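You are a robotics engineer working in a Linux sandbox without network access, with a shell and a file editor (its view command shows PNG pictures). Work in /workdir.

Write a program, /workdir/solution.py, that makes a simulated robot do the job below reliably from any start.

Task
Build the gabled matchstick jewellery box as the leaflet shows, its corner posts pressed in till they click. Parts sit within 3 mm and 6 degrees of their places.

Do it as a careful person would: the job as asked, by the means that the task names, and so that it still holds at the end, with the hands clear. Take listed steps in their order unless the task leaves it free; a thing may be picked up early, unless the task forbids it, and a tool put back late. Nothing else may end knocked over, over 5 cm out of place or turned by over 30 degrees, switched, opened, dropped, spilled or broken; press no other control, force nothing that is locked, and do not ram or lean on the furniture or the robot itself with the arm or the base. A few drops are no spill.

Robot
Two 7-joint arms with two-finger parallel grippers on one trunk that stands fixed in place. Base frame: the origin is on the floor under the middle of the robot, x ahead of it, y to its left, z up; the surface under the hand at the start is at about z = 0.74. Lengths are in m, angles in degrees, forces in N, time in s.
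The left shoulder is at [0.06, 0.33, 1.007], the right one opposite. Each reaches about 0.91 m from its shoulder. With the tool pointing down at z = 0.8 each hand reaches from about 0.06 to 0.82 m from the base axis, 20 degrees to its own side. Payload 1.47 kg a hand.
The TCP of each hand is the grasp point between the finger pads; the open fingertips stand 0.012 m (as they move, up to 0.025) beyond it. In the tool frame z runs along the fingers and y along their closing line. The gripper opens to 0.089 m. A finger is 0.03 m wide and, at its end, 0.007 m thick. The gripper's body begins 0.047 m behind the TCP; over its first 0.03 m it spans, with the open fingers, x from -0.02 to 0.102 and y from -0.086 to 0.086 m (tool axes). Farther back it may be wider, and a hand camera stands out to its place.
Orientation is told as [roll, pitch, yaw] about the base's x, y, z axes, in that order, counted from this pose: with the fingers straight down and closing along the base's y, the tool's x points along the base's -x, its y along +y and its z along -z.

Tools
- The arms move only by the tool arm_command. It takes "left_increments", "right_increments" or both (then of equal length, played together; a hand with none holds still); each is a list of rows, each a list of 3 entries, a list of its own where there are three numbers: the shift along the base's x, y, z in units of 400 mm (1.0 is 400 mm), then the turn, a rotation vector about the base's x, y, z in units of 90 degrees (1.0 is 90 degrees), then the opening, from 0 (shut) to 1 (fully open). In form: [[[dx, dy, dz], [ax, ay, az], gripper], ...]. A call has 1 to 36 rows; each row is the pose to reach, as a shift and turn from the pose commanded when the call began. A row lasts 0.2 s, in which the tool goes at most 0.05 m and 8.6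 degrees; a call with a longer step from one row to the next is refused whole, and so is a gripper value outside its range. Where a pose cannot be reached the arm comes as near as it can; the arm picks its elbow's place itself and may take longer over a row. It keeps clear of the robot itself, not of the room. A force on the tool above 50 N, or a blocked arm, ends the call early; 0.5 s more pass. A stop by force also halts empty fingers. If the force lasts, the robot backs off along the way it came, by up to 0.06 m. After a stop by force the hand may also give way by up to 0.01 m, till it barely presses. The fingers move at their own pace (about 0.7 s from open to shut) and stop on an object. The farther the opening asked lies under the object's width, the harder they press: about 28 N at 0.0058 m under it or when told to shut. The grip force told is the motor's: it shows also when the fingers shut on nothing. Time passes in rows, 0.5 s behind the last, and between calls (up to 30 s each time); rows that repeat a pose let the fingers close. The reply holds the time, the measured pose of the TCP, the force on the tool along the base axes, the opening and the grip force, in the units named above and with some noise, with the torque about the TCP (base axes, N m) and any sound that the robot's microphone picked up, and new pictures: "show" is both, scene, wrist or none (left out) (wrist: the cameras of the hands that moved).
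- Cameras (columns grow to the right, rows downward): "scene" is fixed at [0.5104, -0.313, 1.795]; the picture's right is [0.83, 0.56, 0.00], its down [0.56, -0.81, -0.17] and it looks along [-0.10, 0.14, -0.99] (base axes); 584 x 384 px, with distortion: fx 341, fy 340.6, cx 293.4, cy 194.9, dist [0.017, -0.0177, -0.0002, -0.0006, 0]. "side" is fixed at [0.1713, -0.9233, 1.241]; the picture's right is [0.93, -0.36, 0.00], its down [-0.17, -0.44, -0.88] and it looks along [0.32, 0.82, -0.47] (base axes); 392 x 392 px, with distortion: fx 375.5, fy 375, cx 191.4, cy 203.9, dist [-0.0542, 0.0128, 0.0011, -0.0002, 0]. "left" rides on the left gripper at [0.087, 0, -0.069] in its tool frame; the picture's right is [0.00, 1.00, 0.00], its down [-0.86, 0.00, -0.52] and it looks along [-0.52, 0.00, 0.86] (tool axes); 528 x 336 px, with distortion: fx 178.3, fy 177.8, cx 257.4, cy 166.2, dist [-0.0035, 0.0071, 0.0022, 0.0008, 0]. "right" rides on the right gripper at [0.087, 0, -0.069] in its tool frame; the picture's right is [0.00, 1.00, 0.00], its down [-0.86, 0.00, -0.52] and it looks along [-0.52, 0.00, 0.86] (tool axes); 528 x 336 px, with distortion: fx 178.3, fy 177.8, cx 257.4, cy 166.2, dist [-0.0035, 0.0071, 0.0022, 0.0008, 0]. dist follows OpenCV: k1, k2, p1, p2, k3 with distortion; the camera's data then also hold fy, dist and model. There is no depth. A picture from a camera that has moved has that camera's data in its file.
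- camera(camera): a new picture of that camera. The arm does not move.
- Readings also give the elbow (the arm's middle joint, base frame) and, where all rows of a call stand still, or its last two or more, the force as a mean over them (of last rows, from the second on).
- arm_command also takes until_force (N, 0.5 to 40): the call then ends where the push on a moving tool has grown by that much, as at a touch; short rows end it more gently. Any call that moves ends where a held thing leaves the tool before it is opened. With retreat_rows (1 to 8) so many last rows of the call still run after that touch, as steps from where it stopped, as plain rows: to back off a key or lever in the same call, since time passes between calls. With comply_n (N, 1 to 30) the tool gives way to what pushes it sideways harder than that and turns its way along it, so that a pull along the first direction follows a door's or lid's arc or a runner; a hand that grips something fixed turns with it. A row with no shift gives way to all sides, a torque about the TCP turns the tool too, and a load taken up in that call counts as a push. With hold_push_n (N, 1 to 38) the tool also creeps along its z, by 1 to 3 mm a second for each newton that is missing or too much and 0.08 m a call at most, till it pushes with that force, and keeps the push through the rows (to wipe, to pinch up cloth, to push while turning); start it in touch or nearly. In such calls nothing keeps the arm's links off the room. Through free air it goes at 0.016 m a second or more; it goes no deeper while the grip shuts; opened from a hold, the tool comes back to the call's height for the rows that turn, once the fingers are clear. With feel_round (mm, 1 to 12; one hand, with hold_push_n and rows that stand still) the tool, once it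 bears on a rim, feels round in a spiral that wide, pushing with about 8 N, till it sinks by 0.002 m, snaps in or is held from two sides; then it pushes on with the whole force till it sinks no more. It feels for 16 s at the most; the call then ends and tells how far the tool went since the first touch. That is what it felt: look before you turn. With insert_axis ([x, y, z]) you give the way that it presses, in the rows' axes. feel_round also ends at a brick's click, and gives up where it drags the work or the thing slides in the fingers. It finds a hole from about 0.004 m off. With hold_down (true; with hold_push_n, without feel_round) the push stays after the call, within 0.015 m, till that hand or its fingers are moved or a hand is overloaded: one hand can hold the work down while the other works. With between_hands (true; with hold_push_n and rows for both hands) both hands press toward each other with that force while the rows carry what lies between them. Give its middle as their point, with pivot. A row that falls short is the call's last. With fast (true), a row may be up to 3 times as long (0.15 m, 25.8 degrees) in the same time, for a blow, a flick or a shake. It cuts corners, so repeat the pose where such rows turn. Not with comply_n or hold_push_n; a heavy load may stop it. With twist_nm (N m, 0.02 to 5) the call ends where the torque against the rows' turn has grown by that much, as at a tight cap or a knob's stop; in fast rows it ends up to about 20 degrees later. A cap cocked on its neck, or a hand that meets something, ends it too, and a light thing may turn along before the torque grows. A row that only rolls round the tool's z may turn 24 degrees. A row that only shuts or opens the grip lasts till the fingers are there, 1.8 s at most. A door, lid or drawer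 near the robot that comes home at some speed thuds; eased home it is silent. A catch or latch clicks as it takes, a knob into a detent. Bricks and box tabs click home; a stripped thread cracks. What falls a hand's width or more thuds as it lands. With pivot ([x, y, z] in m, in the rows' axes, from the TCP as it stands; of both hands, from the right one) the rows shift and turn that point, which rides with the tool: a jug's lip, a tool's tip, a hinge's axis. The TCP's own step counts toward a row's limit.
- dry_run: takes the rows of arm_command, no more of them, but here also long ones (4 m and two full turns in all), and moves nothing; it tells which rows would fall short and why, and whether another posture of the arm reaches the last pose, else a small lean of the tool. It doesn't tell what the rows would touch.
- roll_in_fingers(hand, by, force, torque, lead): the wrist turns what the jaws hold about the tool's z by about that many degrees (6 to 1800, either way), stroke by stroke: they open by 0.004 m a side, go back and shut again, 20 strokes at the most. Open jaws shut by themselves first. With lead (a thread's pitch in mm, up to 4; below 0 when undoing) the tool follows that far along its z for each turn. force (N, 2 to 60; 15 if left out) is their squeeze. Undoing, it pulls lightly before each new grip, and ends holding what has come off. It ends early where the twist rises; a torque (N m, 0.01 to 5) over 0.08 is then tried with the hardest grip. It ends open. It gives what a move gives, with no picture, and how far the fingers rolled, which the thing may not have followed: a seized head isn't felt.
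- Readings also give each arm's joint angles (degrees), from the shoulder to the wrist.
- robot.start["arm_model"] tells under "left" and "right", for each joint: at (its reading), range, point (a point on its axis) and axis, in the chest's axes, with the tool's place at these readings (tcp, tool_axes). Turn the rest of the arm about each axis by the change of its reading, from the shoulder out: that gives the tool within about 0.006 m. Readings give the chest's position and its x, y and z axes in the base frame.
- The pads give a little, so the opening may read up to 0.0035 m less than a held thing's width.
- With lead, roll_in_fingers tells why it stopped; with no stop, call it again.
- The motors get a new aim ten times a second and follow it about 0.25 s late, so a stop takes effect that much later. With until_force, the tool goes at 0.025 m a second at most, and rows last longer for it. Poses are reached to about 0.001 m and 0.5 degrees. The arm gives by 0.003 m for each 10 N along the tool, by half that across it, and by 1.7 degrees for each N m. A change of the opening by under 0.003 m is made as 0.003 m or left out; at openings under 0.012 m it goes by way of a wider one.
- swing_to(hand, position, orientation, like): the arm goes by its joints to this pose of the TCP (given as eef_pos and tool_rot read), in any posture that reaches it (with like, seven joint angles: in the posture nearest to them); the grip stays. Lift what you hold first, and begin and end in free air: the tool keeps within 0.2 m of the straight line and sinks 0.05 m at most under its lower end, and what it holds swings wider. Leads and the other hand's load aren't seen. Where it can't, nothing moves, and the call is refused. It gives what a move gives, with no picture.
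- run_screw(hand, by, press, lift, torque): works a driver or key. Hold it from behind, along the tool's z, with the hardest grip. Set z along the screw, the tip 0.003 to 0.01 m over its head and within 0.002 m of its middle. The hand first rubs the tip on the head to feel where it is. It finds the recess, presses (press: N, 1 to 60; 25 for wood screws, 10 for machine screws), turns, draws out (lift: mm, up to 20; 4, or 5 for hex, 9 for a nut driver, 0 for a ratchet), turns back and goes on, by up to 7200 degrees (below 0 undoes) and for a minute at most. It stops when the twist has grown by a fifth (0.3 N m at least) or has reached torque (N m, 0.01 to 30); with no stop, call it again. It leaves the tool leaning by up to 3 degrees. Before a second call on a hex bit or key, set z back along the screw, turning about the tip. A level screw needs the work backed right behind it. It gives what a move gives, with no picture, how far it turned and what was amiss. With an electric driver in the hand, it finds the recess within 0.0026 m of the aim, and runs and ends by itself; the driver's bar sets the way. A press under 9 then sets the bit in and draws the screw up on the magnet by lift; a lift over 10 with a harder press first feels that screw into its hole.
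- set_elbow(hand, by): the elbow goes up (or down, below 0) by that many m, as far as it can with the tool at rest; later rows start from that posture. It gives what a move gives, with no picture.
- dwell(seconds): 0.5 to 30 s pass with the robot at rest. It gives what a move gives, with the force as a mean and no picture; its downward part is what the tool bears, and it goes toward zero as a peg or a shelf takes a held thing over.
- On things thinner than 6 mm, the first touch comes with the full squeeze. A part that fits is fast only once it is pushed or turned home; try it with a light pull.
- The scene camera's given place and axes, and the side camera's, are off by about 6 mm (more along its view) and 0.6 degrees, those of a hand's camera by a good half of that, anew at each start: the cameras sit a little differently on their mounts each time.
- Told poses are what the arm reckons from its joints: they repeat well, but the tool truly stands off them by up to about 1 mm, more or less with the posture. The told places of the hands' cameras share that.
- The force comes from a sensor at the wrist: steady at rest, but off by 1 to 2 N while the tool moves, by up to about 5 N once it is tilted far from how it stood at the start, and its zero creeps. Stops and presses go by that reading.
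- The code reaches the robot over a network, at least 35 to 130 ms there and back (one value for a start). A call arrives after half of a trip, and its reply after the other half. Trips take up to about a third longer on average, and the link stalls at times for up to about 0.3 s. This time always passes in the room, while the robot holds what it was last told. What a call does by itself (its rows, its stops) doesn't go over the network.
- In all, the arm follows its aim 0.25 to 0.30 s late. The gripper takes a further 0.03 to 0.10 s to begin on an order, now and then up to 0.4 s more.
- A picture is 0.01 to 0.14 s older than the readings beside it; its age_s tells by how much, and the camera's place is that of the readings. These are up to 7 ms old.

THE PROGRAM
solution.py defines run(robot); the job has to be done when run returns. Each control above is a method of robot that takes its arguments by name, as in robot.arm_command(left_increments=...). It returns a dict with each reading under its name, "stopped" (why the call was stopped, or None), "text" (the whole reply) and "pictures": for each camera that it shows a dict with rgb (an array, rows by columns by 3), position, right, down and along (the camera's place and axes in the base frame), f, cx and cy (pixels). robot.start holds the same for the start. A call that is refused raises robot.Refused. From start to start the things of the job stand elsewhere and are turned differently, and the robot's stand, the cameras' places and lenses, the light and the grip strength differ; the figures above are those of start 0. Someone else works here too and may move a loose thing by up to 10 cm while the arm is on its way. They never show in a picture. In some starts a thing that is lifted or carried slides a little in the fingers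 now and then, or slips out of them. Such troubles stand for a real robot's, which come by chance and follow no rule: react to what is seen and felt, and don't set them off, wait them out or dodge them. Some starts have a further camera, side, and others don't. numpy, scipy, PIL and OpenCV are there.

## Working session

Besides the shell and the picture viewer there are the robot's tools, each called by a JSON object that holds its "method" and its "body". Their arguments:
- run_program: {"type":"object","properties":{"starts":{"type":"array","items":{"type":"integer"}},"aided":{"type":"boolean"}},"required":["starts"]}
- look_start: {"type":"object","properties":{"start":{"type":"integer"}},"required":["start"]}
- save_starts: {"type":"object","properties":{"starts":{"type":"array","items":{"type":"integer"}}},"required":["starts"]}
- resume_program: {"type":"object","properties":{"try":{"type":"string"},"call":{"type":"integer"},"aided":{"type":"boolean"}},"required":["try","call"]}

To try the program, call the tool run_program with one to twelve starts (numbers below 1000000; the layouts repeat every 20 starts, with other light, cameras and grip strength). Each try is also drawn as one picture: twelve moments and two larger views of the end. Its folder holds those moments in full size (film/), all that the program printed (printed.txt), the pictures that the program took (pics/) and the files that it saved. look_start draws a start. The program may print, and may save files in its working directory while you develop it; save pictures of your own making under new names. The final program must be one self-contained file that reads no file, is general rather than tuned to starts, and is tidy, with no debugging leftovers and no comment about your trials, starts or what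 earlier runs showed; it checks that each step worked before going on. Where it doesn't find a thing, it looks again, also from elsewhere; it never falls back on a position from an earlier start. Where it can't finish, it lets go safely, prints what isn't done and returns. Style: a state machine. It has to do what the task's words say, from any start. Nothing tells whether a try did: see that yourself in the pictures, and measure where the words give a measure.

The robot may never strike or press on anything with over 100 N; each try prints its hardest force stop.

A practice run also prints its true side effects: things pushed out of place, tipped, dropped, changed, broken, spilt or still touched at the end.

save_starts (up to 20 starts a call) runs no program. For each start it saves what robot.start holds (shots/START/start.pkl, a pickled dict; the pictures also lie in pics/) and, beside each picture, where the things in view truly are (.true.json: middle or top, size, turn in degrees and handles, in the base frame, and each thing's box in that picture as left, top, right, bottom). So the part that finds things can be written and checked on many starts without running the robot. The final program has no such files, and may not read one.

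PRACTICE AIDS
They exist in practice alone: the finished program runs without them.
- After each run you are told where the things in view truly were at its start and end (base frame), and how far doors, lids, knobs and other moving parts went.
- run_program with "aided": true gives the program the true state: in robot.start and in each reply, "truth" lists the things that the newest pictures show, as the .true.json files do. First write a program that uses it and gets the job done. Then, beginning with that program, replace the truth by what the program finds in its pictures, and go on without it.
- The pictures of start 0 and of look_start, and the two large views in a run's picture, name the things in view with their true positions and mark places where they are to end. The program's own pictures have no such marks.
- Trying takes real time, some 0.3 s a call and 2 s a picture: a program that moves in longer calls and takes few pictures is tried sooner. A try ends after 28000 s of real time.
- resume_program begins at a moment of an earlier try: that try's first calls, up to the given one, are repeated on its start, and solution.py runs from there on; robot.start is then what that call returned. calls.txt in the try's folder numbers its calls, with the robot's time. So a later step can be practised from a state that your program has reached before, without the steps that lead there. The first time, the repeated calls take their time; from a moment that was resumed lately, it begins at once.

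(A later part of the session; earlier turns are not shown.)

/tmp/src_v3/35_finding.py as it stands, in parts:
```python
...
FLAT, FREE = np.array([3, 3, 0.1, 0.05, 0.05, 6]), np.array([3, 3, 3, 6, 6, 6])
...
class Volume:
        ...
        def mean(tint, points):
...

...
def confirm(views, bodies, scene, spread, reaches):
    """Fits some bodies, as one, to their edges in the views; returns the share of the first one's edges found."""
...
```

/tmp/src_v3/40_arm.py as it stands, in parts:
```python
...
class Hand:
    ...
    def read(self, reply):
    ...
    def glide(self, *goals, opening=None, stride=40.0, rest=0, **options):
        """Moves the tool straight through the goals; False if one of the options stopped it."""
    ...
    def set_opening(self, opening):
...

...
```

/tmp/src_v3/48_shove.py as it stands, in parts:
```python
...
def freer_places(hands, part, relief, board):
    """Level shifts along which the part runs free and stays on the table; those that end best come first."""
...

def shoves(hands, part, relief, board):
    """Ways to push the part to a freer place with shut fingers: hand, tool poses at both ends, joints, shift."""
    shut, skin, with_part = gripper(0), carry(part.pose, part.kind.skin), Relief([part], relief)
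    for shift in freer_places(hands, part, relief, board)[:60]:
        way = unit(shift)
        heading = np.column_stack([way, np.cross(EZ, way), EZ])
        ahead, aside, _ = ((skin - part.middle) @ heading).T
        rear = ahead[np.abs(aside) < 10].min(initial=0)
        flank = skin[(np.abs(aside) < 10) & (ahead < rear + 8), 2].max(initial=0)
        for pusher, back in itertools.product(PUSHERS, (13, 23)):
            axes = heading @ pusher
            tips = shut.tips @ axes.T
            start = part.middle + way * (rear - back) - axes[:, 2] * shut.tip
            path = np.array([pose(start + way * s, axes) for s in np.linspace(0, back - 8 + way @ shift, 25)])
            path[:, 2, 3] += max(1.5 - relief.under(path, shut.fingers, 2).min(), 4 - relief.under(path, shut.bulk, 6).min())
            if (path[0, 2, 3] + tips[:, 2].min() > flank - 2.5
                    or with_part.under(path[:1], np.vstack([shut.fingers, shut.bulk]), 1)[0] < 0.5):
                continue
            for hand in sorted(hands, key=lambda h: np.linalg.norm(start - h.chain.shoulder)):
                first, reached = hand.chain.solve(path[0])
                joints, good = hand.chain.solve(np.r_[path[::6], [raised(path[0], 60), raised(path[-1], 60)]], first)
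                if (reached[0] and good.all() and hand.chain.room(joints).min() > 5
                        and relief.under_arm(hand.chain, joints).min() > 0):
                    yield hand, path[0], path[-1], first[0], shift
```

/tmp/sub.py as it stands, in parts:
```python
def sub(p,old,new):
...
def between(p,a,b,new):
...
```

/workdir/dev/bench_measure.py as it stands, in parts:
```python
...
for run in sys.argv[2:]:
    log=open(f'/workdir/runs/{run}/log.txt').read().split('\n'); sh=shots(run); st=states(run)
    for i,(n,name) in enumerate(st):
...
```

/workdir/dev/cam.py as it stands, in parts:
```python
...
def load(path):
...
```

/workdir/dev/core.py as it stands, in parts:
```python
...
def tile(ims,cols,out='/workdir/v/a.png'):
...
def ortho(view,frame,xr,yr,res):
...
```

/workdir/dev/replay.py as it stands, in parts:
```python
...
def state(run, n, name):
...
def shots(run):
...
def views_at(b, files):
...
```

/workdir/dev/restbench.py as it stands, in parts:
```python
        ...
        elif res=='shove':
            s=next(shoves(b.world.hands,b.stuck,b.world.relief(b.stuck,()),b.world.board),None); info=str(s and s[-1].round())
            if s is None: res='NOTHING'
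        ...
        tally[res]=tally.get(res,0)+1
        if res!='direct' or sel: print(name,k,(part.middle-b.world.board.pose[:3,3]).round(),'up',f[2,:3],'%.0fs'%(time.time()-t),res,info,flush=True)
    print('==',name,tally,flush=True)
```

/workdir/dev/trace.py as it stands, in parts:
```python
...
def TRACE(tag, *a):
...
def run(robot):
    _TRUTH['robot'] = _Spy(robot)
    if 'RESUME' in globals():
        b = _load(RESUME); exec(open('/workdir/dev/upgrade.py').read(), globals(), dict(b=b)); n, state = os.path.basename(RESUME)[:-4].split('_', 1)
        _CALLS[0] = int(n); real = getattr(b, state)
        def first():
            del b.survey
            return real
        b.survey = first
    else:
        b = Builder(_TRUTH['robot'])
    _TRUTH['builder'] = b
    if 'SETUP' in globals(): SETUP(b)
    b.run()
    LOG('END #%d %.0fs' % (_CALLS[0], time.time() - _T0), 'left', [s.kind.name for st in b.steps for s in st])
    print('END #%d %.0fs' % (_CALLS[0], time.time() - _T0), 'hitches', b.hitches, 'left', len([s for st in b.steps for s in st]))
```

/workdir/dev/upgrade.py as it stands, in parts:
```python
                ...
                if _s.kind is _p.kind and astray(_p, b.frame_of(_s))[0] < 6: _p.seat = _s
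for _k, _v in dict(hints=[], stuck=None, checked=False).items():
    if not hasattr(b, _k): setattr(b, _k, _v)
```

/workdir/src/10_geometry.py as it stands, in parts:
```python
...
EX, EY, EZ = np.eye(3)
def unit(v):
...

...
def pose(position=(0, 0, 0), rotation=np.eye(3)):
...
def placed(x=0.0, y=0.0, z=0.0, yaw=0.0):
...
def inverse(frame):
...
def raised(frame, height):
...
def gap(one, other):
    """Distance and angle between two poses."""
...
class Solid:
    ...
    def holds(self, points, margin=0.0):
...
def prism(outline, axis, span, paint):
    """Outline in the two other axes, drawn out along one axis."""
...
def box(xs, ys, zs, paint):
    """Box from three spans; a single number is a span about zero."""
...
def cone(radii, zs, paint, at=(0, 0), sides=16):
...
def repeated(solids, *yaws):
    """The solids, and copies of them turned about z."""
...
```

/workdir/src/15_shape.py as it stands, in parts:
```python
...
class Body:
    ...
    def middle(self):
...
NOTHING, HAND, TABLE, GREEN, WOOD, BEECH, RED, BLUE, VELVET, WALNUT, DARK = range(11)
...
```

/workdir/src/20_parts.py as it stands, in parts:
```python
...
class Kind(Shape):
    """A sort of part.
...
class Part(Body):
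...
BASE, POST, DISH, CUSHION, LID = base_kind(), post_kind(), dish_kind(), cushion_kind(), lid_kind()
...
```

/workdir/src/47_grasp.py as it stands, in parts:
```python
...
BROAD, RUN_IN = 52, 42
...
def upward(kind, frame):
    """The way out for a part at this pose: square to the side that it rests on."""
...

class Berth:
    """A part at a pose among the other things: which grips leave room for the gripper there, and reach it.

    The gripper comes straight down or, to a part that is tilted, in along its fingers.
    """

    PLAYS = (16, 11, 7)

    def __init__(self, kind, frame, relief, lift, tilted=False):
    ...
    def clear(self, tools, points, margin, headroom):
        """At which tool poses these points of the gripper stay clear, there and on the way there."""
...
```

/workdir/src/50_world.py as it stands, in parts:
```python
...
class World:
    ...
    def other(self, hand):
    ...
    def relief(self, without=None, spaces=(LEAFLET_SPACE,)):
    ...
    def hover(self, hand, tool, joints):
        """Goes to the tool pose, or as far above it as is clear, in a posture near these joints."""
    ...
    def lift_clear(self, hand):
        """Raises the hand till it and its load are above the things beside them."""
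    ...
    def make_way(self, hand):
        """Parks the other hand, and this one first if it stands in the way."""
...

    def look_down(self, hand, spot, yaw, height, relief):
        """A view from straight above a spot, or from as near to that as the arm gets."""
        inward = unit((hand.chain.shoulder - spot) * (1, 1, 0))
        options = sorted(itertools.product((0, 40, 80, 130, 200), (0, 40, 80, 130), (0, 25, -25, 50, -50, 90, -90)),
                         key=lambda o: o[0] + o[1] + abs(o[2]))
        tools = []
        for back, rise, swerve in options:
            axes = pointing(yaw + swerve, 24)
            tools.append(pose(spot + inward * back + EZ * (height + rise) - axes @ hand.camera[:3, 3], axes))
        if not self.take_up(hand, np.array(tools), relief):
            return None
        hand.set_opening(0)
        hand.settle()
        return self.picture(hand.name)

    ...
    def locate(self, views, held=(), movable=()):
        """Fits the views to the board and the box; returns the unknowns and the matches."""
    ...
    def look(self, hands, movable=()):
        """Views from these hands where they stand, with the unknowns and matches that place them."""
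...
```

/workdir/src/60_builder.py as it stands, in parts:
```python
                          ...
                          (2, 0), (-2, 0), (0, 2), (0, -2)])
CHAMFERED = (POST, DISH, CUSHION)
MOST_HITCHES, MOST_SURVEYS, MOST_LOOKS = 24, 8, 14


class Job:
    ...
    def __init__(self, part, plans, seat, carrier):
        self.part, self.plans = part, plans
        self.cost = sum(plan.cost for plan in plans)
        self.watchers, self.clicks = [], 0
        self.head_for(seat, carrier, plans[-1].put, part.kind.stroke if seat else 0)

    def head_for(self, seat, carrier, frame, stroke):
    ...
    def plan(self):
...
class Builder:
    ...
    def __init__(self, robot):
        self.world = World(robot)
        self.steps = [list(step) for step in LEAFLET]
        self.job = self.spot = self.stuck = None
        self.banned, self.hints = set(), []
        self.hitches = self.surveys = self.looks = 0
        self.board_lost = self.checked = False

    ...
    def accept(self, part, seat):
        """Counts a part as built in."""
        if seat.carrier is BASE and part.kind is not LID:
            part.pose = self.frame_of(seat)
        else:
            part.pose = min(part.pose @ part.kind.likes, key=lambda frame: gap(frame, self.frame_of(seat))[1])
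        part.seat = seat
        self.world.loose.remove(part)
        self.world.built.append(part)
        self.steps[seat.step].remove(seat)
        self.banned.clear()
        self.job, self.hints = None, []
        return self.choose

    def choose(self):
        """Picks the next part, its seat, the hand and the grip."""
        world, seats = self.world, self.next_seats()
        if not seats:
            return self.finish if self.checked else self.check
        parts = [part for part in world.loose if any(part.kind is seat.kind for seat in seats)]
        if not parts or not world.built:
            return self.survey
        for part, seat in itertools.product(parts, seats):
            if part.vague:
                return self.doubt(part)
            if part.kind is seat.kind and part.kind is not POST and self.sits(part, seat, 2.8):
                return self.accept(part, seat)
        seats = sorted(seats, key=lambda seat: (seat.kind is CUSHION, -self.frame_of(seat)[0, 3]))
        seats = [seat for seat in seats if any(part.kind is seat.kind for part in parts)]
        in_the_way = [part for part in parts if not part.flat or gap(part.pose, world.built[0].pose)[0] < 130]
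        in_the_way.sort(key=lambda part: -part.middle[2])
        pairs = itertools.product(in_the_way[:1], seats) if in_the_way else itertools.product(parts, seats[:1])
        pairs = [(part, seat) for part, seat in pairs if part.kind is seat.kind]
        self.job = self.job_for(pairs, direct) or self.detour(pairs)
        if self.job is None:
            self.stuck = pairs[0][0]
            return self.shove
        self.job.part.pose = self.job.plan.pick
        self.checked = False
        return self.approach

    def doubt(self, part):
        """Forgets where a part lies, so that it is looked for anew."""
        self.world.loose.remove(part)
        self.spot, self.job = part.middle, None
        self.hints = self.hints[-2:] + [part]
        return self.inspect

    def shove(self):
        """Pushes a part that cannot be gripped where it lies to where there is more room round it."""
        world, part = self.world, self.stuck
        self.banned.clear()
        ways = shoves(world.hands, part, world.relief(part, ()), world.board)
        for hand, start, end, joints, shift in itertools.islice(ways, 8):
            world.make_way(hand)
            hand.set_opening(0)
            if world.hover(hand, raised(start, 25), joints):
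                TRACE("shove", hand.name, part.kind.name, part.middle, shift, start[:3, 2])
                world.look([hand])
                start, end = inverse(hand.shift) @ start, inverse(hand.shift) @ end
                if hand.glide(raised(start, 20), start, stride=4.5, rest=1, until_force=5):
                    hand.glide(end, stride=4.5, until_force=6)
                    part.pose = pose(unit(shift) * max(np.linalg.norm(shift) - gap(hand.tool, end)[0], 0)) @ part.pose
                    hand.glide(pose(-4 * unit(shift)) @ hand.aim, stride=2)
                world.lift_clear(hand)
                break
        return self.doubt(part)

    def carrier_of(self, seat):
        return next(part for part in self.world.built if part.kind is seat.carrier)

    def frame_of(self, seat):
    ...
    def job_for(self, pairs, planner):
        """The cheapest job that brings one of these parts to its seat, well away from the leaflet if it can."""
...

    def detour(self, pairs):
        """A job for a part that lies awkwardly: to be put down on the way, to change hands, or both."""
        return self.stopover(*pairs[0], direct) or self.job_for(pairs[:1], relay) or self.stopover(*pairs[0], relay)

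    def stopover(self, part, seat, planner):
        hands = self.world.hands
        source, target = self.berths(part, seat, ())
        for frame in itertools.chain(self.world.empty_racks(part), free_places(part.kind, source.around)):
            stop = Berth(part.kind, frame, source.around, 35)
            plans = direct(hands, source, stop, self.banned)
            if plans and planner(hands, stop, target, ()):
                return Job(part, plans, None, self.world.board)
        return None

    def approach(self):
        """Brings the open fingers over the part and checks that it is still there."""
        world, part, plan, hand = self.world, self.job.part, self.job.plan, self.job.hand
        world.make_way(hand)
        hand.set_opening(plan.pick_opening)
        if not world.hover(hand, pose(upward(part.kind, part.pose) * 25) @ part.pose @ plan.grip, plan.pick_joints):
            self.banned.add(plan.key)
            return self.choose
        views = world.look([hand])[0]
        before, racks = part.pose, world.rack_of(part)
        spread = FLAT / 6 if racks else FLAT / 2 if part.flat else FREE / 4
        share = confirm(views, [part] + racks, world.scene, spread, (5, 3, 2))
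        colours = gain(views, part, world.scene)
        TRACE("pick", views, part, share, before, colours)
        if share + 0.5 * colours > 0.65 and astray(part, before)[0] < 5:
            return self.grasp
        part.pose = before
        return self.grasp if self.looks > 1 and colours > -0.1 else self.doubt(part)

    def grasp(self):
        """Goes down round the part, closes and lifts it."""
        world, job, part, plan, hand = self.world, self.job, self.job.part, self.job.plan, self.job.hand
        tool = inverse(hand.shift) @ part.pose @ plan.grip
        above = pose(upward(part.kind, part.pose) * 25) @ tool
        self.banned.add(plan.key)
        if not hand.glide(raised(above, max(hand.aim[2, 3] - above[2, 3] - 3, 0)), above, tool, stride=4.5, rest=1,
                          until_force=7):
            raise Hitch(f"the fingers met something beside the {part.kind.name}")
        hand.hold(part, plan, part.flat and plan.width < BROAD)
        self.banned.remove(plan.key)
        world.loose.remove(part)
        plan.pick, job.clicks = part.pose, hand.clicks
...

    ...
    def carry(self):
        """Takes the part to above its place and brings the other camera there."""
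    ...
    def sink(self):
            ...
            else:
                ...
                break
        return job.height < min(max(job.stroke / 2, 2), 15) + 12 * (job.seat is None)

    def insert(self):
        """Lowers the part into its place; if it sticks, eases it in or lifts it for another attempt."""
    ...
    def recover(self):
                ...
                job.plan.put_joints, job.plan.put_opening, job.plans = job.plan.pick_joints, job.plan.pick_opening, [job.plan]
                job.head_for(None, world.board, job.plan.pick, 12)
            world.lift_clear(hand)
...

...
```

```bash
cd /workdir && python - <<'E'
import sys; sys.path.insert(0,'/tmp')
from sub import *
between('src/60_builder.py',"        seats = sorted(seats, key=lambda seat: (seat.kind is CUSHION","    def doubt(self",'''        seats = sorted(seats, key=lambda seat: (seat.kind is CUSHION, -self.frame_of(seat)[0, 3]))
        strays = [part for part in parts if not part.flat or gap(part.pose, world.built[0].pose)[0] < 130]
        strays.sort(key=lambda part: -part.middle[2])
        offers = [[(part, seat) for seat in seats if seat.kind is part.kind] for part in strays]
        offers += [[(part, seat) for part in parts if part.kind is seat.kind and part not in strays] for seat in seats]
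        for pairs in filter(None, offers):
            self.job = self.job_for(pairs, direct) or self.detour(pairs)
            if self.job:
                self.job.part.pose = self.job.plan.pick
                self.checked = False
                return self.approach
        self.stuck = strays or parts
        return self.shove

''')
between('src/60_builder.py',"    def shove(self):","    def carrier_of",'''    def shove(self):
        """Pushes a part that cannot be gripped where it lies to where there is more room round it."""
        world = self.world
        self.banned.clear()
        for part in self.stuck:
            tried = [way for middle, way in self.shoved if np.linalg.norm(middle - part.middle) < 20]
            ways = shoves(world.hands, part, world.relief(part, ()), world.board, tried)
            for hand, start, end, joints, shift in itertools.islice(ways, 8):
                world.make_way(hand)
                hand.set_opening(0)
                if world.hover(hand, raised(start, 25), joints):
                    TRACE("shove", hand.name, part.kind.name, part.middle, shift, start[:3, 2])
                    self.shoved.append((part.middle, unit(shift)))
                    world.push(hand, part, start, end)
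                    return self.doubt(part)
        self.shoved.clear()
        return self.doubt(self.stuck[0])

''')
between('src/60_builder.py',"    def detour(self","    def stopover",'''    def detour(self, pairs):
        """A job for a part that lies awkwardly: to be put down on the way, to change hands, or both."""
        jobs = [self.stopover(*pairs[0], direct)]
        if jobs[0] is None or jobs[0].cost > 11:
            jobs.append(self.job_for(pairs[:1], relay))
        return min(filter(None, jobs), key=lambda job: job.cost, default=None) or self.stopover(*pairs[0], relay)

''')
sub('src/60_builder.py',"        self.banned, self.hints = set(), []\n","        self.banned, self.hints, self.shoved = set(), [], []\n")
sub('src/60_builder.py',"part.kind.stroke if seat else 0)","part.kind.stroke if seat else RACK_DEPTH)")
sub('src/60_builder.py',"job.head_for(None, world.board, job.plan.pick, 12)","job.head_for(None, world.board, job.plan.pick, RACK_DEPTH)")
sub('src/60_builder.py',"CHAMFERED = (POST, DISH, CUSHION)\n","CHAMFERED = (POST, DISH, CUSHION)\nRACK_DEPTH = 12\n")
sub('src/60_builder.py',"+ 12 * (job.seat is None)","+ 12 * (job.seat is None and job.attempts > 4)")
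sub('src/60_builder.py',"        if not world.hover(hand, pose(upward(part.kind, part.pose) * 25) @ part.pose @ plan.grip, plan.pick_joints):","        if not world.hover(hand, standing_off(part, part.pose @ plan.grip), plan.pick_joints):")
sub('src/60_builder.py',"        above = pose(upward(part.kind, part.pose) * 25) @ tool\n","        above = standing_off(part, tool)\n")
sub('src/60_builder.py',"        world.loose.remove(part)\n        plan.pick, job.clicks","        world.loose.remove(part)\n        for other in world.loose:\n            other.vague |= not other.flat and part.kind.holds(carry(inverse(part.pose) @ other.pose, other.kind.skin), 6).any()\n        plan.pick, job.clicks")
sub('src/47_grasp.py',"class Berth:",'''def standing_off(part, tool):
    """The pose from which the gripper makes its way in to the part."""
    return raised(tool, 25) if part.level else tool @ placed(z=-RUN_IN)


class Berth:''')
sub('src/48_shove.py',"def shoves(hands, part, relief, board):","def shoves(hands, part, relief, board, tried):")
sub('src/48_shove.py',"    for shift in freer_places(hands, part, relief, board)[:60]:\n","    shifts = freer_places(hands, part, relief, board)\n    for shift in [shift for shift in shifts if all(unit(shift) @ way < 0.9 for way in tried)][:60]:\n")
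sub('src/50_world.py',"    def look_down(self",'''    def push(self, hand, part, start, end):
        """Pushes a part along. If it is caught at its foot, wipes the fingers across its end to stand it up."""
        self.look([hand])
        start, end = inverse(hand.shift) @ start, inverse(hand.shift) @ end
        way = unit(end[:3, 3] - start[:3, 3])
        if hand.glide(raised(start, 20), start, stride=4.5, rest=1, until_force=5):
            blocked = not hand.glide(end, stride=4.5, until_force=5)
            part.pose = pose(way * max(gap(hand.tool, start)[0] - 8, 0)) @ part.pose
            face = part.pose[:3, np.argmin(part.kind.high - part.kind.low)]
            if blocked and not part.level and abs(face @ way) < 0.5:
                hand.glide(pose(27 * unit(face * (1, 1, 0.5)) * np.sign(face[2])) @ hand.aim, stride=3, until_force=8)
            hand.glide(pose(-6 * way) @ hand.aim, stride=2)
        self.lift_clear(hand)

    def look_down(self''')
sub('dev/upgrade.py',"hints=[], stuck=None","hints=[], shoved=[], stuck=None")
sub('dev/restbench.py',"s=next(shoves(b.world.hands,b.stuck,b.world.relief(b.stuck,()),b.world.board),None)","s=next((s for p in b.stuck for s in shoves(b.world.hands,p,b.world.relief(p,()),b.world.board,[])),None)")
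sub('dev/restbench.py',"if res!='direct' or sel","if res not in ('direct','other direct') or sel or job.part is not part and not part.flat")
E
(timeout 560 python dev/restbench.py 021_start19 gable > /tmp/b1.txt 2>&1 & timeout 560 python dev/restbench.py 021_start19 end_wall > /tmp/b2.txt 2>&1; wait); cat /tmp/b1.txt /tmp/b2.txt
```

```text
gable 0 [ 59. 184.  14.] up [-0.04  0.98 -0.18] 9s relay left w53 c5.0 lean 11/57 | right w9 c5.1 lean 59/10
gable 1 [ 29. 235.  18.] up [ 0.05 -0.92  0.4 ] 4s other direct left w9 c0.6 lean 0/0
gable 4 [ 13. 273.  15.] up [-0.01 -1.    0.09] 5s relay left w53 c5.7 lean 5/53 | right w9 c5.4 lean 59/20
gable 5 [ 13. 273.  15.] up [-0.01 -1.    0.08] 5s relay left w53 c5.7 lean 5/53 | right w9 c5.4 lean 59/20
gable 6 [ 27. 249.  17.] up [ 0.02 -0.9   0.43] 4s other direct left w9 c0.6 lean 0/0
gable 8 [-42. 173.  10.] up [ 0.09 -1.   -0.01] 5s relay left w53 c4.5 lean 5/53 | right w9 c5.1 lean 52/10
gable 9 [-59. 225.  15.] up [-0.   -0.91  0.41] 4s other direct left w9 c0.4 lean 0/0
gable 11 [-92. 275.  14.] up [ 0.   -1.    0.02] 4s relay left w53 c4.9 lean 1/53 | right w9 c5.4 lean 59/20
gable 13 [-90. 275.  14.] up [ 0.   -1.    0.02] 3s relay left w53 c4.9 lean 1/53 | right w9 c5.4 lean 59/20
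gable 14 [-91. 274.  14.] up [ 0.   -1.    0.02] 4s relay left w53 c4.9 lean 1/53 | right w9 c5.4 lean 59/20
gable 16 [-39. 258.  11.] up [-0.    0.98 -0.18] 3s shove [ -68. -117.    0.]
gable 18 [ 24. 250.  16.] up [-0.   -0.99  0.1 ] 4s relay left w53 c5.1 lean 6/53 | right w9 c5.4 lean 59/20
gable 19 [-15. 178.   7.] up [-0.1   0.98 -0.15] 5s relay left w53 c8.4 lean 10/57 | right w9 c5.1 lean 59/10
gable 20 [  5. 179.  10.] up [ 0.11  0.99 -0.01] 4s relay left w53 c10.8 lean 6/57 | right w9 c5.2 lean 51/20
gable 21 [ 13. 274.  15.] up [-0.01 -1.    0.08] 5s relay left w53 c5.7 lean 5/53 | right w9 c5.4 lean 59/20
gable 22 [ 11. 276.  15.] up [ 0.   -1.    0.08] 5s relay left w53 c5.7 lean 5/53 | right w9 c5.4 lean 59/20
gable 23 [  9. 276.  15.] up [-0.   -1.    0.08] 6s relay left w53 c5.7 lean 5/53 | right w9 c5.4 lean 59/20
== gable {'relay': 13, 'other direct': 4, 'back': 2, 'direct': 4, 'shove': 1}
end_wall 4 [  2. 332.  24.] up [-0.51 -0.85 -0.09] 14s stop left w5 c9.4 lean 59/70
end_wall 7 [ 73. 325.  14.] up [-0.  1.  0.] 14s relay left w74 c7.8 lean 0/61 | right w5 c0.2 lean 34/0
end_wall 8 [ 93. 162.   9.] up [ 0.18  0.98 -0.  ] 28s stop left w75 c11.3 lean 10/0
end_wall 10 [59. 66. 61.] up [-0.03 -0.56  0.83] 12s stop left w5 c6.2 lean 36/10
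end_wall 12 [ 83. 196.  14.] up [ 0.  1. -0.] 12s relay left w74 c7.7 lean 0/65 | right w5 c0.2 lean 35/0
end_wall 14 [ 73. 215.  14.] up [ 0.  1. -0.] 13s relay left w74 c7.9 lean 0/61 | right w5 c0.2 lean 34/0
end_wall 16 [ 74. 323.  14.] up [0. 1. 0.] 9s relay left w74 c7.8 lean 0/61 | right w5 c0.2 lean 34/0
end_wall 17 [  9. 204.  20.] up [ 0.15 -0.94 -0.32] 14s relay left w74 c9.0 lean 9/51 | right w5 c0.3 lean 71/0
end_wall 18 [ 51. 113.  31.] up [-0.    0.63  0.78] 9s stop left w5 c8.2 lean 48/30
end_wall 19 [  2. 330.  26.] up [-0.5  -0.86 -0.14] 11s stop left w5 c8.3 lean 60/60
end_wall 20 [ 22. 173.  13.] up [-0.16 -0.98 -0.12] 13s relay left w74 c7.9 lean 10/62 | right w5 c0.3 lean 46/0
end_wall 21 [ 85. 257.  14.] up [0. 1. 0.] 9s relay left w74 c7.9 lean 0/61 | right w5 c0.2 lean 34/0
end_wall 22 [  7. 316.  32.] up [-0.54 -0.84 -0.06] 12s stop left w5 c8.5 lean 58/70
end_wall 23 [ 88. 238.  14.] up [0. 1. 0.] 11s relay left w74 c7.9 lean 0/61 | right w5 c0.2 lean 34/0
== end_wall {'direct': 8, 'stop': 6, 'back': 1, 'relay': 8, 'other direct': 1}
```

```bash
cd /workdir; grep -l "drop of ridge" runs/021*/log.txt; for r in 021_start11 021_start3; do echo == $r; grep -n "ridge" runs/$r/log.txt | cut -c1-210 | head -50; done
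```

```text
== 021_start11
364:#919 2061s approach ridge right cost 2.4 lean 0/0 w 7 open 23/23 at [ 612. -445.  768.] to [618. -76. 887.]
365:    pick ridge share 0.93 col 0.95 off [0.14 0.54 0.03] [ 0.    0.   -0.19] shift [ 0.4   0.74 -0.36] true-seen [-0.5  1.1  0.8] tilt 0 077_pick.jpg
377:    verify ridge share 0.57 col 0.00 off [0.3  0.05 0.83] [0.19 0.15 0.07] shift [-1.94  0.02 -0.01] true-seen [-0.   0.8 -0.4] tilt 0 080_verify.jpg
441:#1273 2946s approach ridge left cost 9.6 lean 33/68 w 23 open 34/41 at [492. -71. 759.] to [618. -77. 887.] RELAY
442:    pick ridge share 0.68 col 0.92 off [-0.57 -0.94  0.36] [0.09 0.07 0.  ] shift [ 0.6  -1.52 -0.49] true-seen [ 0.1  1.5 -1.1] tilt 107 090_pick.jpg
445:    HITCH the ridge has left the fingers
450:#1351 3140s approach ridge left cost 5.6 lean 14/44 w 23 open 39/41 at [468.  12. 759.] to [618. -77. 887.] RELAY
451:    pick ridge share 0.67 col 0.90 off [-0.65 -0.83  0.9 ] [-0.18  0.17 -0.14] shift [-0.98 -1.37  0.68] true-seen [ 0.3  2.1 -1.6] tilt 107 091_pick.jpg
454:    HITCH the ridge has left the fingers
460:#1428 3322s approach ridge left cost 5.4 lean 14/44 w 23 open 39/41 at [468.  14. 759.] to [618. -77. 887.] RELAY
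461:    pick ridge share 0.57 col 0.90 off [-0.31  0.58  1.34] [ 0.15 -1.21 -0.32] shift [ 0.53  0.55 -0.39] true-seen [-0.   0.1 -1.9] tilt 107 092_pick.jpg
463:    HITCH the fingers did not close on the ridge
468:#1504 3493s approach ridge left cost 5.6 lean 13/44 w 23 open 39/41 at [468.  15. 759.] to [618. -77. 887.] RELAY
469:    pick ridge share 0.72 col 0.91 off [-0.82 -0.14  0.69] [-0.71  0.19 -0.16] shift [-0.52  0.08  0.28] true-seen [ 0.4  0.3 -1.4] tilt 107 093_pick.jpg
471:    HITCH the fingers did not close on the ridge
476:#1579 3667s approach ridge right cost 5.3 lean 14/43 w 23 open 39/41 at [468.  14. 759.] to [618. -77. 887.] RELAY
477:    pick ridge share 0.63 col 0.90 off [-0.02  0.84  1.32] [ 0.06 -0.95 -0.19] shift [-0.32  1.57 -0.24] true-seen [ 0.  -0.1 -1.9] tilt 107 094_pick.jpg
480:    HITCH the fingers did not close on the ridge
486:#1667 3876s approach ridge left cost 4.9 lean 14/56 w 23 open 39/41 at [439.  56. 758.] to [618. -77. 887.] RELAY
487:    pick ridge share 0.71 col 0.94 off [ 0.51 -0.14  0.5 ] [-0.54  0.38  0.18] shift [ 0.7  -0.87 -0.22] true-seen [-1.2  1.  -1. ] tilt 107 095_pick.jpg
489:    HITCH the fingers did not close on the ridge
494:#1741 4052s approach ridge right cost 4.5 lean 13/43 w 23 open 39/41 at [440.  58. 759.] to [618. -77. 887.] RELAY
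495:    pick ridge share 0.76 col 0.90 off [0.03 0.43 0.96] [-0.21 -0.96 -0.05] shift [0.72 1.17 0.14] true-seen [-0.6  0.8 -1.7] tilt 107 096_pick.jpg
497:    HITCH the fingers did not close on the ridge
502:#1812 4212s approach ridge right cost 5.2 lean 13/46 w 23 open 39/41 at [439.  58. 759.] to [618. -77. 887.] RELAY
503:    pick ridge share 0.72 col 0.94 off [ 0.24  0.3  -0.2 ] [ 0.45 -0.37  0.13] shift [ 0.53  0.48 -0.22] true-seen [-0.5  1.2 -0.5] tilt 107 097_pick.jpg
505:    HITCH the fingers did not close on the ridge
510:#1886 4366s approach ridge right cost 4.8 lean 14/46 w 23 open 39/41 at [439.  60. 759.] to [619. -77. 887.] RELAY
511:    pick ridge share 0.74 col 0.93 off [-0.19  0.65  1.25] [0.38 0.96 0.06] shift [-0.24 -0.17 -0.53] true-seen [-0.9 -0.2 -2. ] tilt 107 098_pick.jpg
513:    HITCH the fingers did not close on the ridge
518:#1960 4530s approach ridge right cost 5.2 lean 13/43 w 23 open 39/41 at [439.  62. 759.] to [618. -77. 887.] RELAY
519:    pick ridge share 0.82 col 0.91 off [-0.97  0.75  0.87] [ 0.98 -0.44 -0.19] shift [-0.57 -0.57 -0.36] true-seen [ 0.2 -0.4 -1.5] tilt 107 099_pick.jpg
521:    HITCH the fingers did not close on the ridge
526:#2032 4704s approach ridge right cost 6.0 lean 16/52 w 23 open 39/41 at [438.  70. 759.] to [618. -77. 887.] RELAY
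527:    pick ridge share 0.80 col 0.92 off [-0.14  0.01  1.01] [ 1.33 -0.04 -0.07] shift [-0.59 -1.14 -0.25] true-seen [-0.5  1.1 -2. ] tilt 107 100_pick.jpg
529:    HITCH the fingers did not close on the ridge
535:END #2058 4787s left ['ridge', 'finial', 'finial']
== 021_start3
360:#957 2124s approach ridge right cost 2.4 lean 0/0 w 7 open 23/23 at [ 608. -347.  768.] to [568.  24. 888.]
361:    pick ridge share 0.91 col 0.94 off [0.71 0.01 0.01] [-0.    0.   -0.21] shift [ 1.16 -0.97  0.22] true-seen [-0.5  1.   0.7] tilt 0 074_pick.jpg
373:    verify ridge share 0.68 col 0.00 off [ 0.09 -0.02 -0.13] [-0.51 -0.39 -0.08] shift [-0.42 -0.94  0.47] true-seen [-0.2  1.1  0.2] tilt 0 077_verify.jpg
```

```bash
cd /workdir && sed -n 441,500p runs/021_start11/log.txt | cut -c1-220; python - <<'E'
import cv2,numpy as np
ims=[cv2.imread(f'/workdir/runs/021_start11/{n}_pick.jpg') for n in ('091','093','095','096')]
cv2.imwrite('/workdir/v/a.png',np.vstack([np.hstack(ims[:2]),np.hstack(ims[2:])]))
E
```

```text
#1273 2946s approach ridge left cost 9.6 lean 33/68 w 23 open 34/41 at [492. -71. 759.] to [618. -77. 887.] RELAY
    pick ridge share 0.68 col 0.92 off [-0.57 -0.94  0.36] [0.09 0.07 0.  ] shift [ 0.6  -1.52 -0.49] true-seen [ 0.1  1.5 -1.1] tilt 107 090_pick.jpg
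#1281 2979s grasp 
#1284 2995s hand_over 
    HITCH the ridge has left the fingers
#1287 3005s recover 
#1291 3012s inspect 
#1303 3034s survey 
#1351 3123s choose 
#1351 3140s approach ridge left cost 5.6 lean 14/44 w 23 open 39/41 at [468.  12. 759.] to [618. -77. 887.] RELAY
    pick ridge share 0.67 col 0.90 off [-0.65 -0.83  0.9 ] [-0.18  0.17 -0.14] shift [-0.98 -1.37  0.68] true-seen [ 0.3  2.1 -1.6] tilt 107 091_pick.jpg
#1359 3177s grasp 
#1362 3186s hand_over 
    HITCH the ridge has left the fingers
#1363 3188s recover 
      #1366 arm_command  ['heard: thud']
#1367 3193s inspect 
#1378 3217s survey 
#1428 3304s choose 
#1428 3322s approach ridge left cost 5.4 lean 14/44 w 23 open 39/41 at [468.  14. 759.] to [618. -77. 887.] RELAY
    pick ridge share 0.57 col 0.90 off [-0.31  0.58  1.34] [ 0.15 -1.21 -0.32] shift [ 0.53  0.55 -0.39] true-seen [-0.   0.1 -1.9] tilt 107 092_pick.jpg
#1436 3358s grasp 
    HITCH the fingers did not close on the ridge
#1439 3367s recover 
#1442 3370s inspect 
#1454 3393s survey 
#1504 3478s choose 
#1504 3493s approach ridge left cost 5.6 lean 13/44 w 23 open 39/41 at [468.  15. 759.] to [618. -77. 887.] RELAY
    pick ridge share 0.72 col 0.91 off [-0.82 -0.14  0.69] [-0.71  0.19 -0.16] shift [-0.52  0.08  0.28] true-seen [ 0.4  0.3 -1.4] tilt 107 093_pick.jpg
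#1512 3526s grasp 
    HITCH the fingers did not close on the ridge
#1515 3535s recover 
#1518 3538s inspect 
#1531 3562s survey 
#1579 3652s choose 
#1579 3667s approach ridge right cost 5.3 lean 14/43 w 23 open 39/41 at [468.  14. 759.] to [618. -77. 887.] RELAY
    pick ridge share 0.63 col 0.90 off [-0.02  0.84  1.32] [ 0.06 -0.95 -0.19] shift [-0.32  1.57 -0.24] true-seen [ 0.  -0.1 -1.9] tilt 107 094_pick.jpg
#1585 3699s grasp 
#1588 3708s hand_over 
    HITCH the fingers did not close on the ridge
#1600 3739s recover 
      #1603 arm_command  ['heard: thud']
#1604 3746s inspect 
#1617 3774s survey 
#1667 3861s choose 
#1667 3876s approach ridge left cost 4.9 lean 14/56 w 23 open 39/41 at [439.  56. 758.] to [618. -77. 887.] RELAY
    pick ridge share 0.71 col 0.94 off [ 0.51 -0.14  0.5 ] [-0.54  0.38  0.18] shift [ 0.7  -0.87 -0.22] true-seen [-1.2  1.  -1. ] tilt 107 095_pick.jpg
#1675 3911s grasp 
    HITCH the fingers did not close on the ridge
#1678 3918s recover 
#1681 3921s inspect 
#1692 3941s survey 
#1741 4034s choose 
#1741 4052s approach ridge right cost 4.5 lean 13/43 w 23 open 39/41 at [440.  58. 759.] to [618. -77. 887.] RELAY
    pick ridge share 0.76 col 0.90 off [0.03 0.43 0.96] [-0.21 -0.96 -0.05] shift [0.72 1.17 0.14] true-seen [-0.6  0.8 -1.7] tilt 107 096_pick.jpg
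#1746 4083s grasp 
    HITCH the fingers did not close on the ridge
#1749 4090s recover 
#1752 4093s inspect 
#1764 4119s survey 
```

View /workdir/v/a.png

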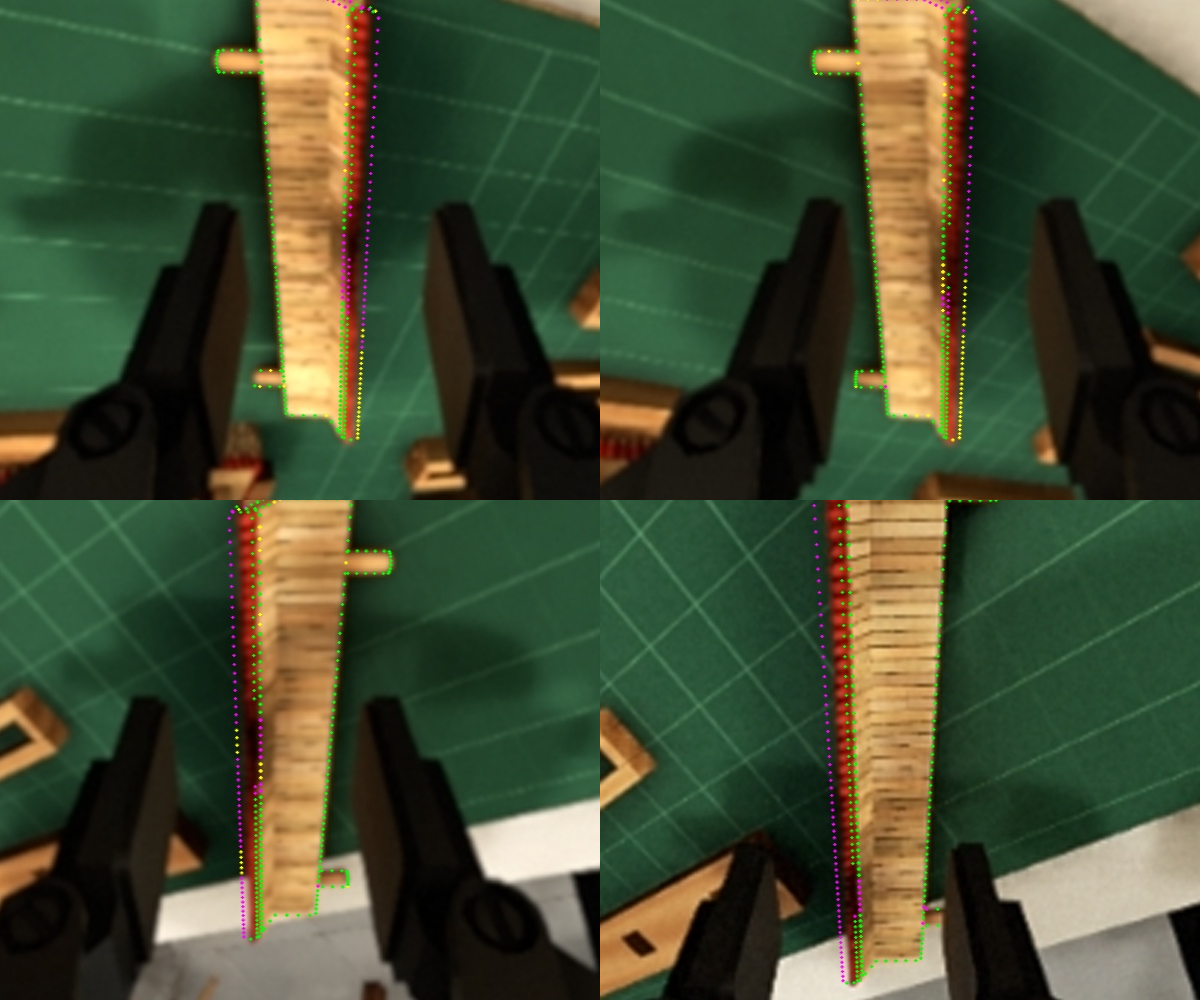

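```bash
cd /workdir && python - <<'E'
import json,glob
seen=set()
for f in glob.glob('shots/0/pics/*.true.json')+glob.glob('shots/0/*.true.json'):
    d=json.load(open(f))
    for t in (d if isinstance(d,list) else d.get('things',d.get('truth',[]))):
        if t['name'] not in seen: seen.add(t['name']); print({k:v for k,v in t.items() if k!='box'})
E
cat > /tmp/rid.py <<'E'
exec(open('/workdir/dev/replay.py').read())
run='021_start11'; sh=shots(run); ims=[]
for n in (1359,1512,1746):
    b=state(run,n,'grasp'); w=b.world; part=b.job.part
    k=max(k for k in sh if k<=n); hs,vs=views_at(b,[sh[k]]); v=vs[0]; w.locate([v])
    print(part.pose.round(2), 'eye',carry(inverse(part.pose),v.eye).round())
    fr=part.pose@pose((0,0,0),np.column_stack([EZ,EY,-EX]))
    side=np.sign(part.pose[2,0])
    ims.append(ortho(v,part.pose@pose((side*10,0,0),np.column_stack([EZ,EY,np.cross(EZ,EY)])),(-8,38),(-75,-10),0.1))
tile(ims,3)
E
python /tmp/rid.py
```

```text
{'name': 'ring cushion', 'centre': [0.393, -0.268, 0.763], 'size': [0.044, 0.05, 0.024], 'yaw': 94.0, 'tilt': 0, 'foot_top_z': [0.751, 0.774]}
{'name': 'earring dish', 'centre': [0.375, -0.364, 0.763], 'size': [0.034, 0.05, 0.024], 'yaw': -22.0, 'tilt': 0, 'foot_top_z': [0.751, 0.775]}
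{'name': 'long wall', 'centre': [0.627, 0.145, 0.788], 'size': [0.149, 0.005, 0.075], 'yaw': -90.0, 'tilt': 0, 'foot_top_z': [0.751, 0.826]}
{'name': 'end wall', 'centre': [0.533, 0.2, 0.788], 'size': [0.074, 0.005, 0.075], 'yaw': -90.0, 'tilt': 0, 'foot_top_z': [0.751, 0.826]}
{'name': 'lid board', 'centre': [0.412, -0.125, 0.769], 'size': [0.196, 0.136, 0.037], 'yaw': -90.0, 'tilt': 0, 'foot_top_z': [0.751, 0.788]}
{'name': 'gable end', 'centre': [0.432, 0.15, 0.778], 'size': [0.127, 0.009, 0.054], 'yaw': -90.0, 'tilt': 0, 'foot_top_z': [0.751, 0.805]}
{'name': 'roof panel', 'centre': [0.487, -0.35, 0.762], 'size': [0.149, 0.073, 0.022], 'yaw': -90.0, 'tilt': 0, 'foot_top_z': [0.751, 0.773]}
{'name': 'ridge', 'centre': [0.562, -0.493, 0.769], 'size': [0.148, 0.024, 0.035], 'yaw': 0.0, 'tilt': 0, 'foot_top_z': [0.751, 0.786]}
{'name': 'finial', 'centre': [0.327, -0.501, 0.752], 'size': [0.016, 0.016, 0.023], 'yaw': -144.0, 'tilt': 0, 'foot_top_z': [0.74, 0.763]}
{'name': 'corner post', 'centre': [0.373, 0.245, 0.794], 'size': [0.018, 0.018, 0.084], 'yaw': -90.0, 'tilt': 0, 'foot_top_z': [0.752, 0.836]}
[[  0.07  -0.95   0.29 462.52]
 [ -0.23  -0.3   -0.93  27.1 ]
 [  0.97   0.    -0.24 763.76]
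 [  0.     0.     0.     1.  ]] eye [111. 107.   9.]
[[  0.13  -0.83   0.54 458.18]
 [ -0.18  -0.55  -0.81  28.95]
 [  0.97   0.01  -0.22 763.3 ]
 [  0.     0.     0.     1.  ]] eye [110. 107.   8.]
[[ -0.15  -0.81  -0.57 449.59]
 [ -0.18   0.59  -0.79  71.96]
 [  0.97  -0.02  -0.24 763.84]
 [  0.     0.     0.     1.  ]] eye [119. -63.  10.]
```

View /workdir/v/a.png

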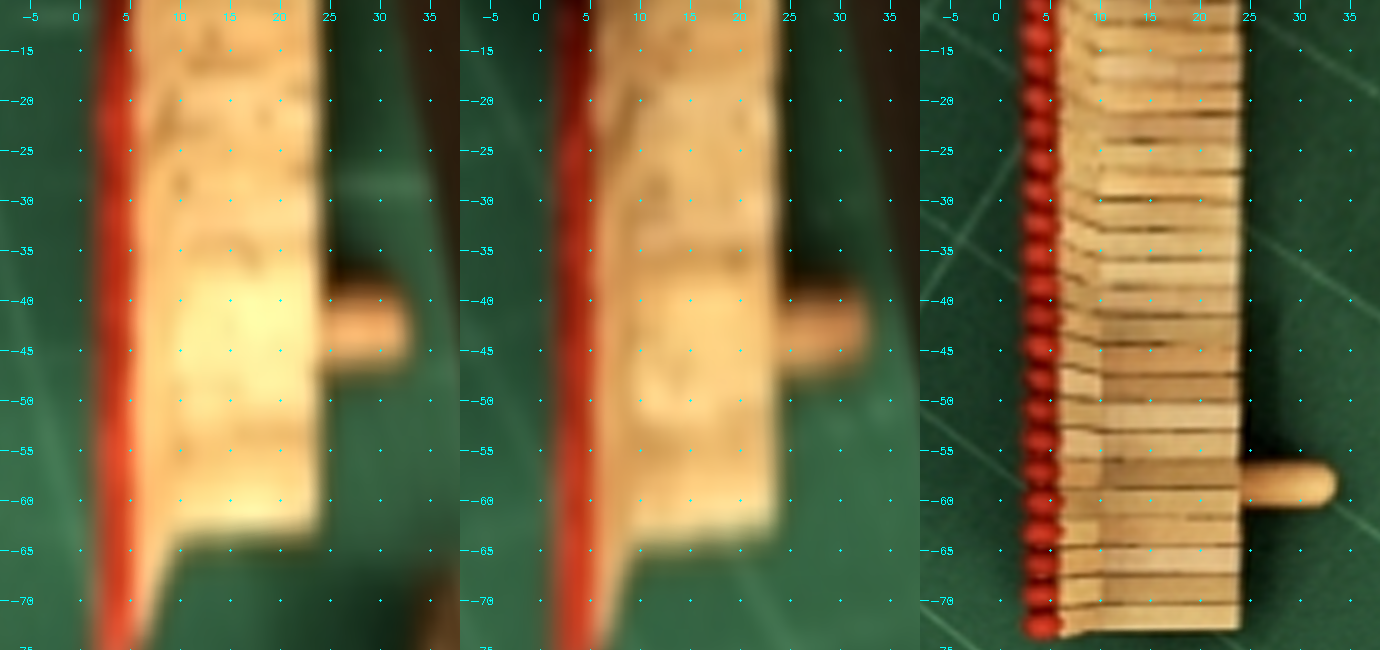

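```bash
cd /workdir && cat > /tmp/rid2.py <<'E'
exec(open('/workdir/dev/replay.py').read())
import re
def make(xo,zl,zh,xi,peg,fin=24.7,foot=True):
    wood=prism([(1.5,8.5),(xi,9.55-0.7*xi),(xi,12.95-0.7*xi),(1.5,11.9)],1,(-73.6,73.6),WOOD)
    red=prism([(xi,max(9.55-0.7*xi,zl)),(xo,zl),(xo,zh),(xi,12.95-0.7*xi)],1,(-73.6,73.6),RED)
    h=[wood,red,cone((2.5,2.5),(fin,peg),BEECH,(0,58))]
    k=Kind('ridge',[box(3.5,73.6,(8.8,fin),WOOD)]+repeated(h,180),likes=[EZ*180]); return k
data=[]
for run in ('021_start11','021_start3','020_start15','019_start0','019_start9','019_start7'):
    sh=shots(run); lines=open(f'/workdir/runs/{run}/log.txt').read().split('\n')
    for i,l in enumerate(lines):
        if l.startswith('    pick ridge') and 'grasp' in lines[i+1]:
            n=int(lines[i+1].split()[0][1:]); b=state(run,n,'grasp'); w=b.world; part=b.job.part
            k=max(k for k in sh if k<=n); hs,vs=views_at(b,[sh[k]]); w.locate(vs)
            d=np.array(re.search(r'true-seen \[(.*)\]',l).group(1).split(),float)
            data.append((w,vs,part,part.pose.copy(),part.middle+d))
print(len(data))
for args in ((11.8,0.29,4.69,9.8,34.7),(11.8,1.8,4.69,9.8,34.7),(11.8,1.8,4.69,9.8,34),(11.8,1.2,4.69,9.8,34),(12.2,1.8,5.2,9.8,34),(11.8,1.8,5.2,9.3,34),(11.4,1.8,5.2,9.3,34),(11.8,1.8,5.2,9.8,34,24.3)):
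    K=make(*args); out={0:[],1:[]}
    for w,vs,part,f,true in data:
        p=Part(K,f.copy()); sc=[o for o in w.scene if o is not part]; up=f[2,2]>0.9
        s=confirm(vs,[p],sc,FLAT/2 if up else FREE/2,(3,2,2))
        out[int(up)].append([s,(true-carry(p.pose,(0,0,17.5)))[2],np.degrees(np.arccos(p.pose[2,2].clip(-1,1)))])
    print(args,'lying',np.mean(out[0],0),np.std(out[0],0),'upright',np.mean(out[1],0))
E
python /tmp/rid2.py
```

```text
17
(11.8, 0.29, 4.69, 9.8, 34.7) lying [  0.71  -1.87 103.84] [0.07 0.64 0.69] upright [0.92 0.92 0.02]
(11.8, 1.8, 4.69, 9.8, 34.7) lying [  0.85  -2.5  104.75] [0.06 0.64 0.42] upright [0.92 0.92 0.02]
(11.8, 1.8, 4.69, 9.8, 34) lying [  0.84  -2.83 104.34] [0.06 0.83 0.67] upright [0.92 0.92 0.02]
(11.8, 1.2, 4.69, 9.8, 34) lying [  0.78  -2.47 103.69] [0.08 0.82 0.58] upright [0.91 0.92 0.02]
(12.2, 1.8, 5.2, 9.8, 34) lying [  0.82  -2.81 103.83] [0.06 0.82 0.94] upright [0.9  0.93 0.02]
(11.8, 1.8, 5.2, 9.3, 34) lying [  0.79  -3.19 103.53] [0.08 0.76 1.14] upright [0.86 0.92 0.02]
(11.4, 1.8, 5.2, 9.3, 34) lying [  0.79  -3.22 103.65] [0.07 0.76 1.04] upright [0.74 0.92 0.02]
(11.8, 1.8, 5.2, 9.8, 34, 24.3) lying [  0.82  -3.2  103.54] [0.06 0.86 1.32] upright [0.9  0.92 0.02]
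```

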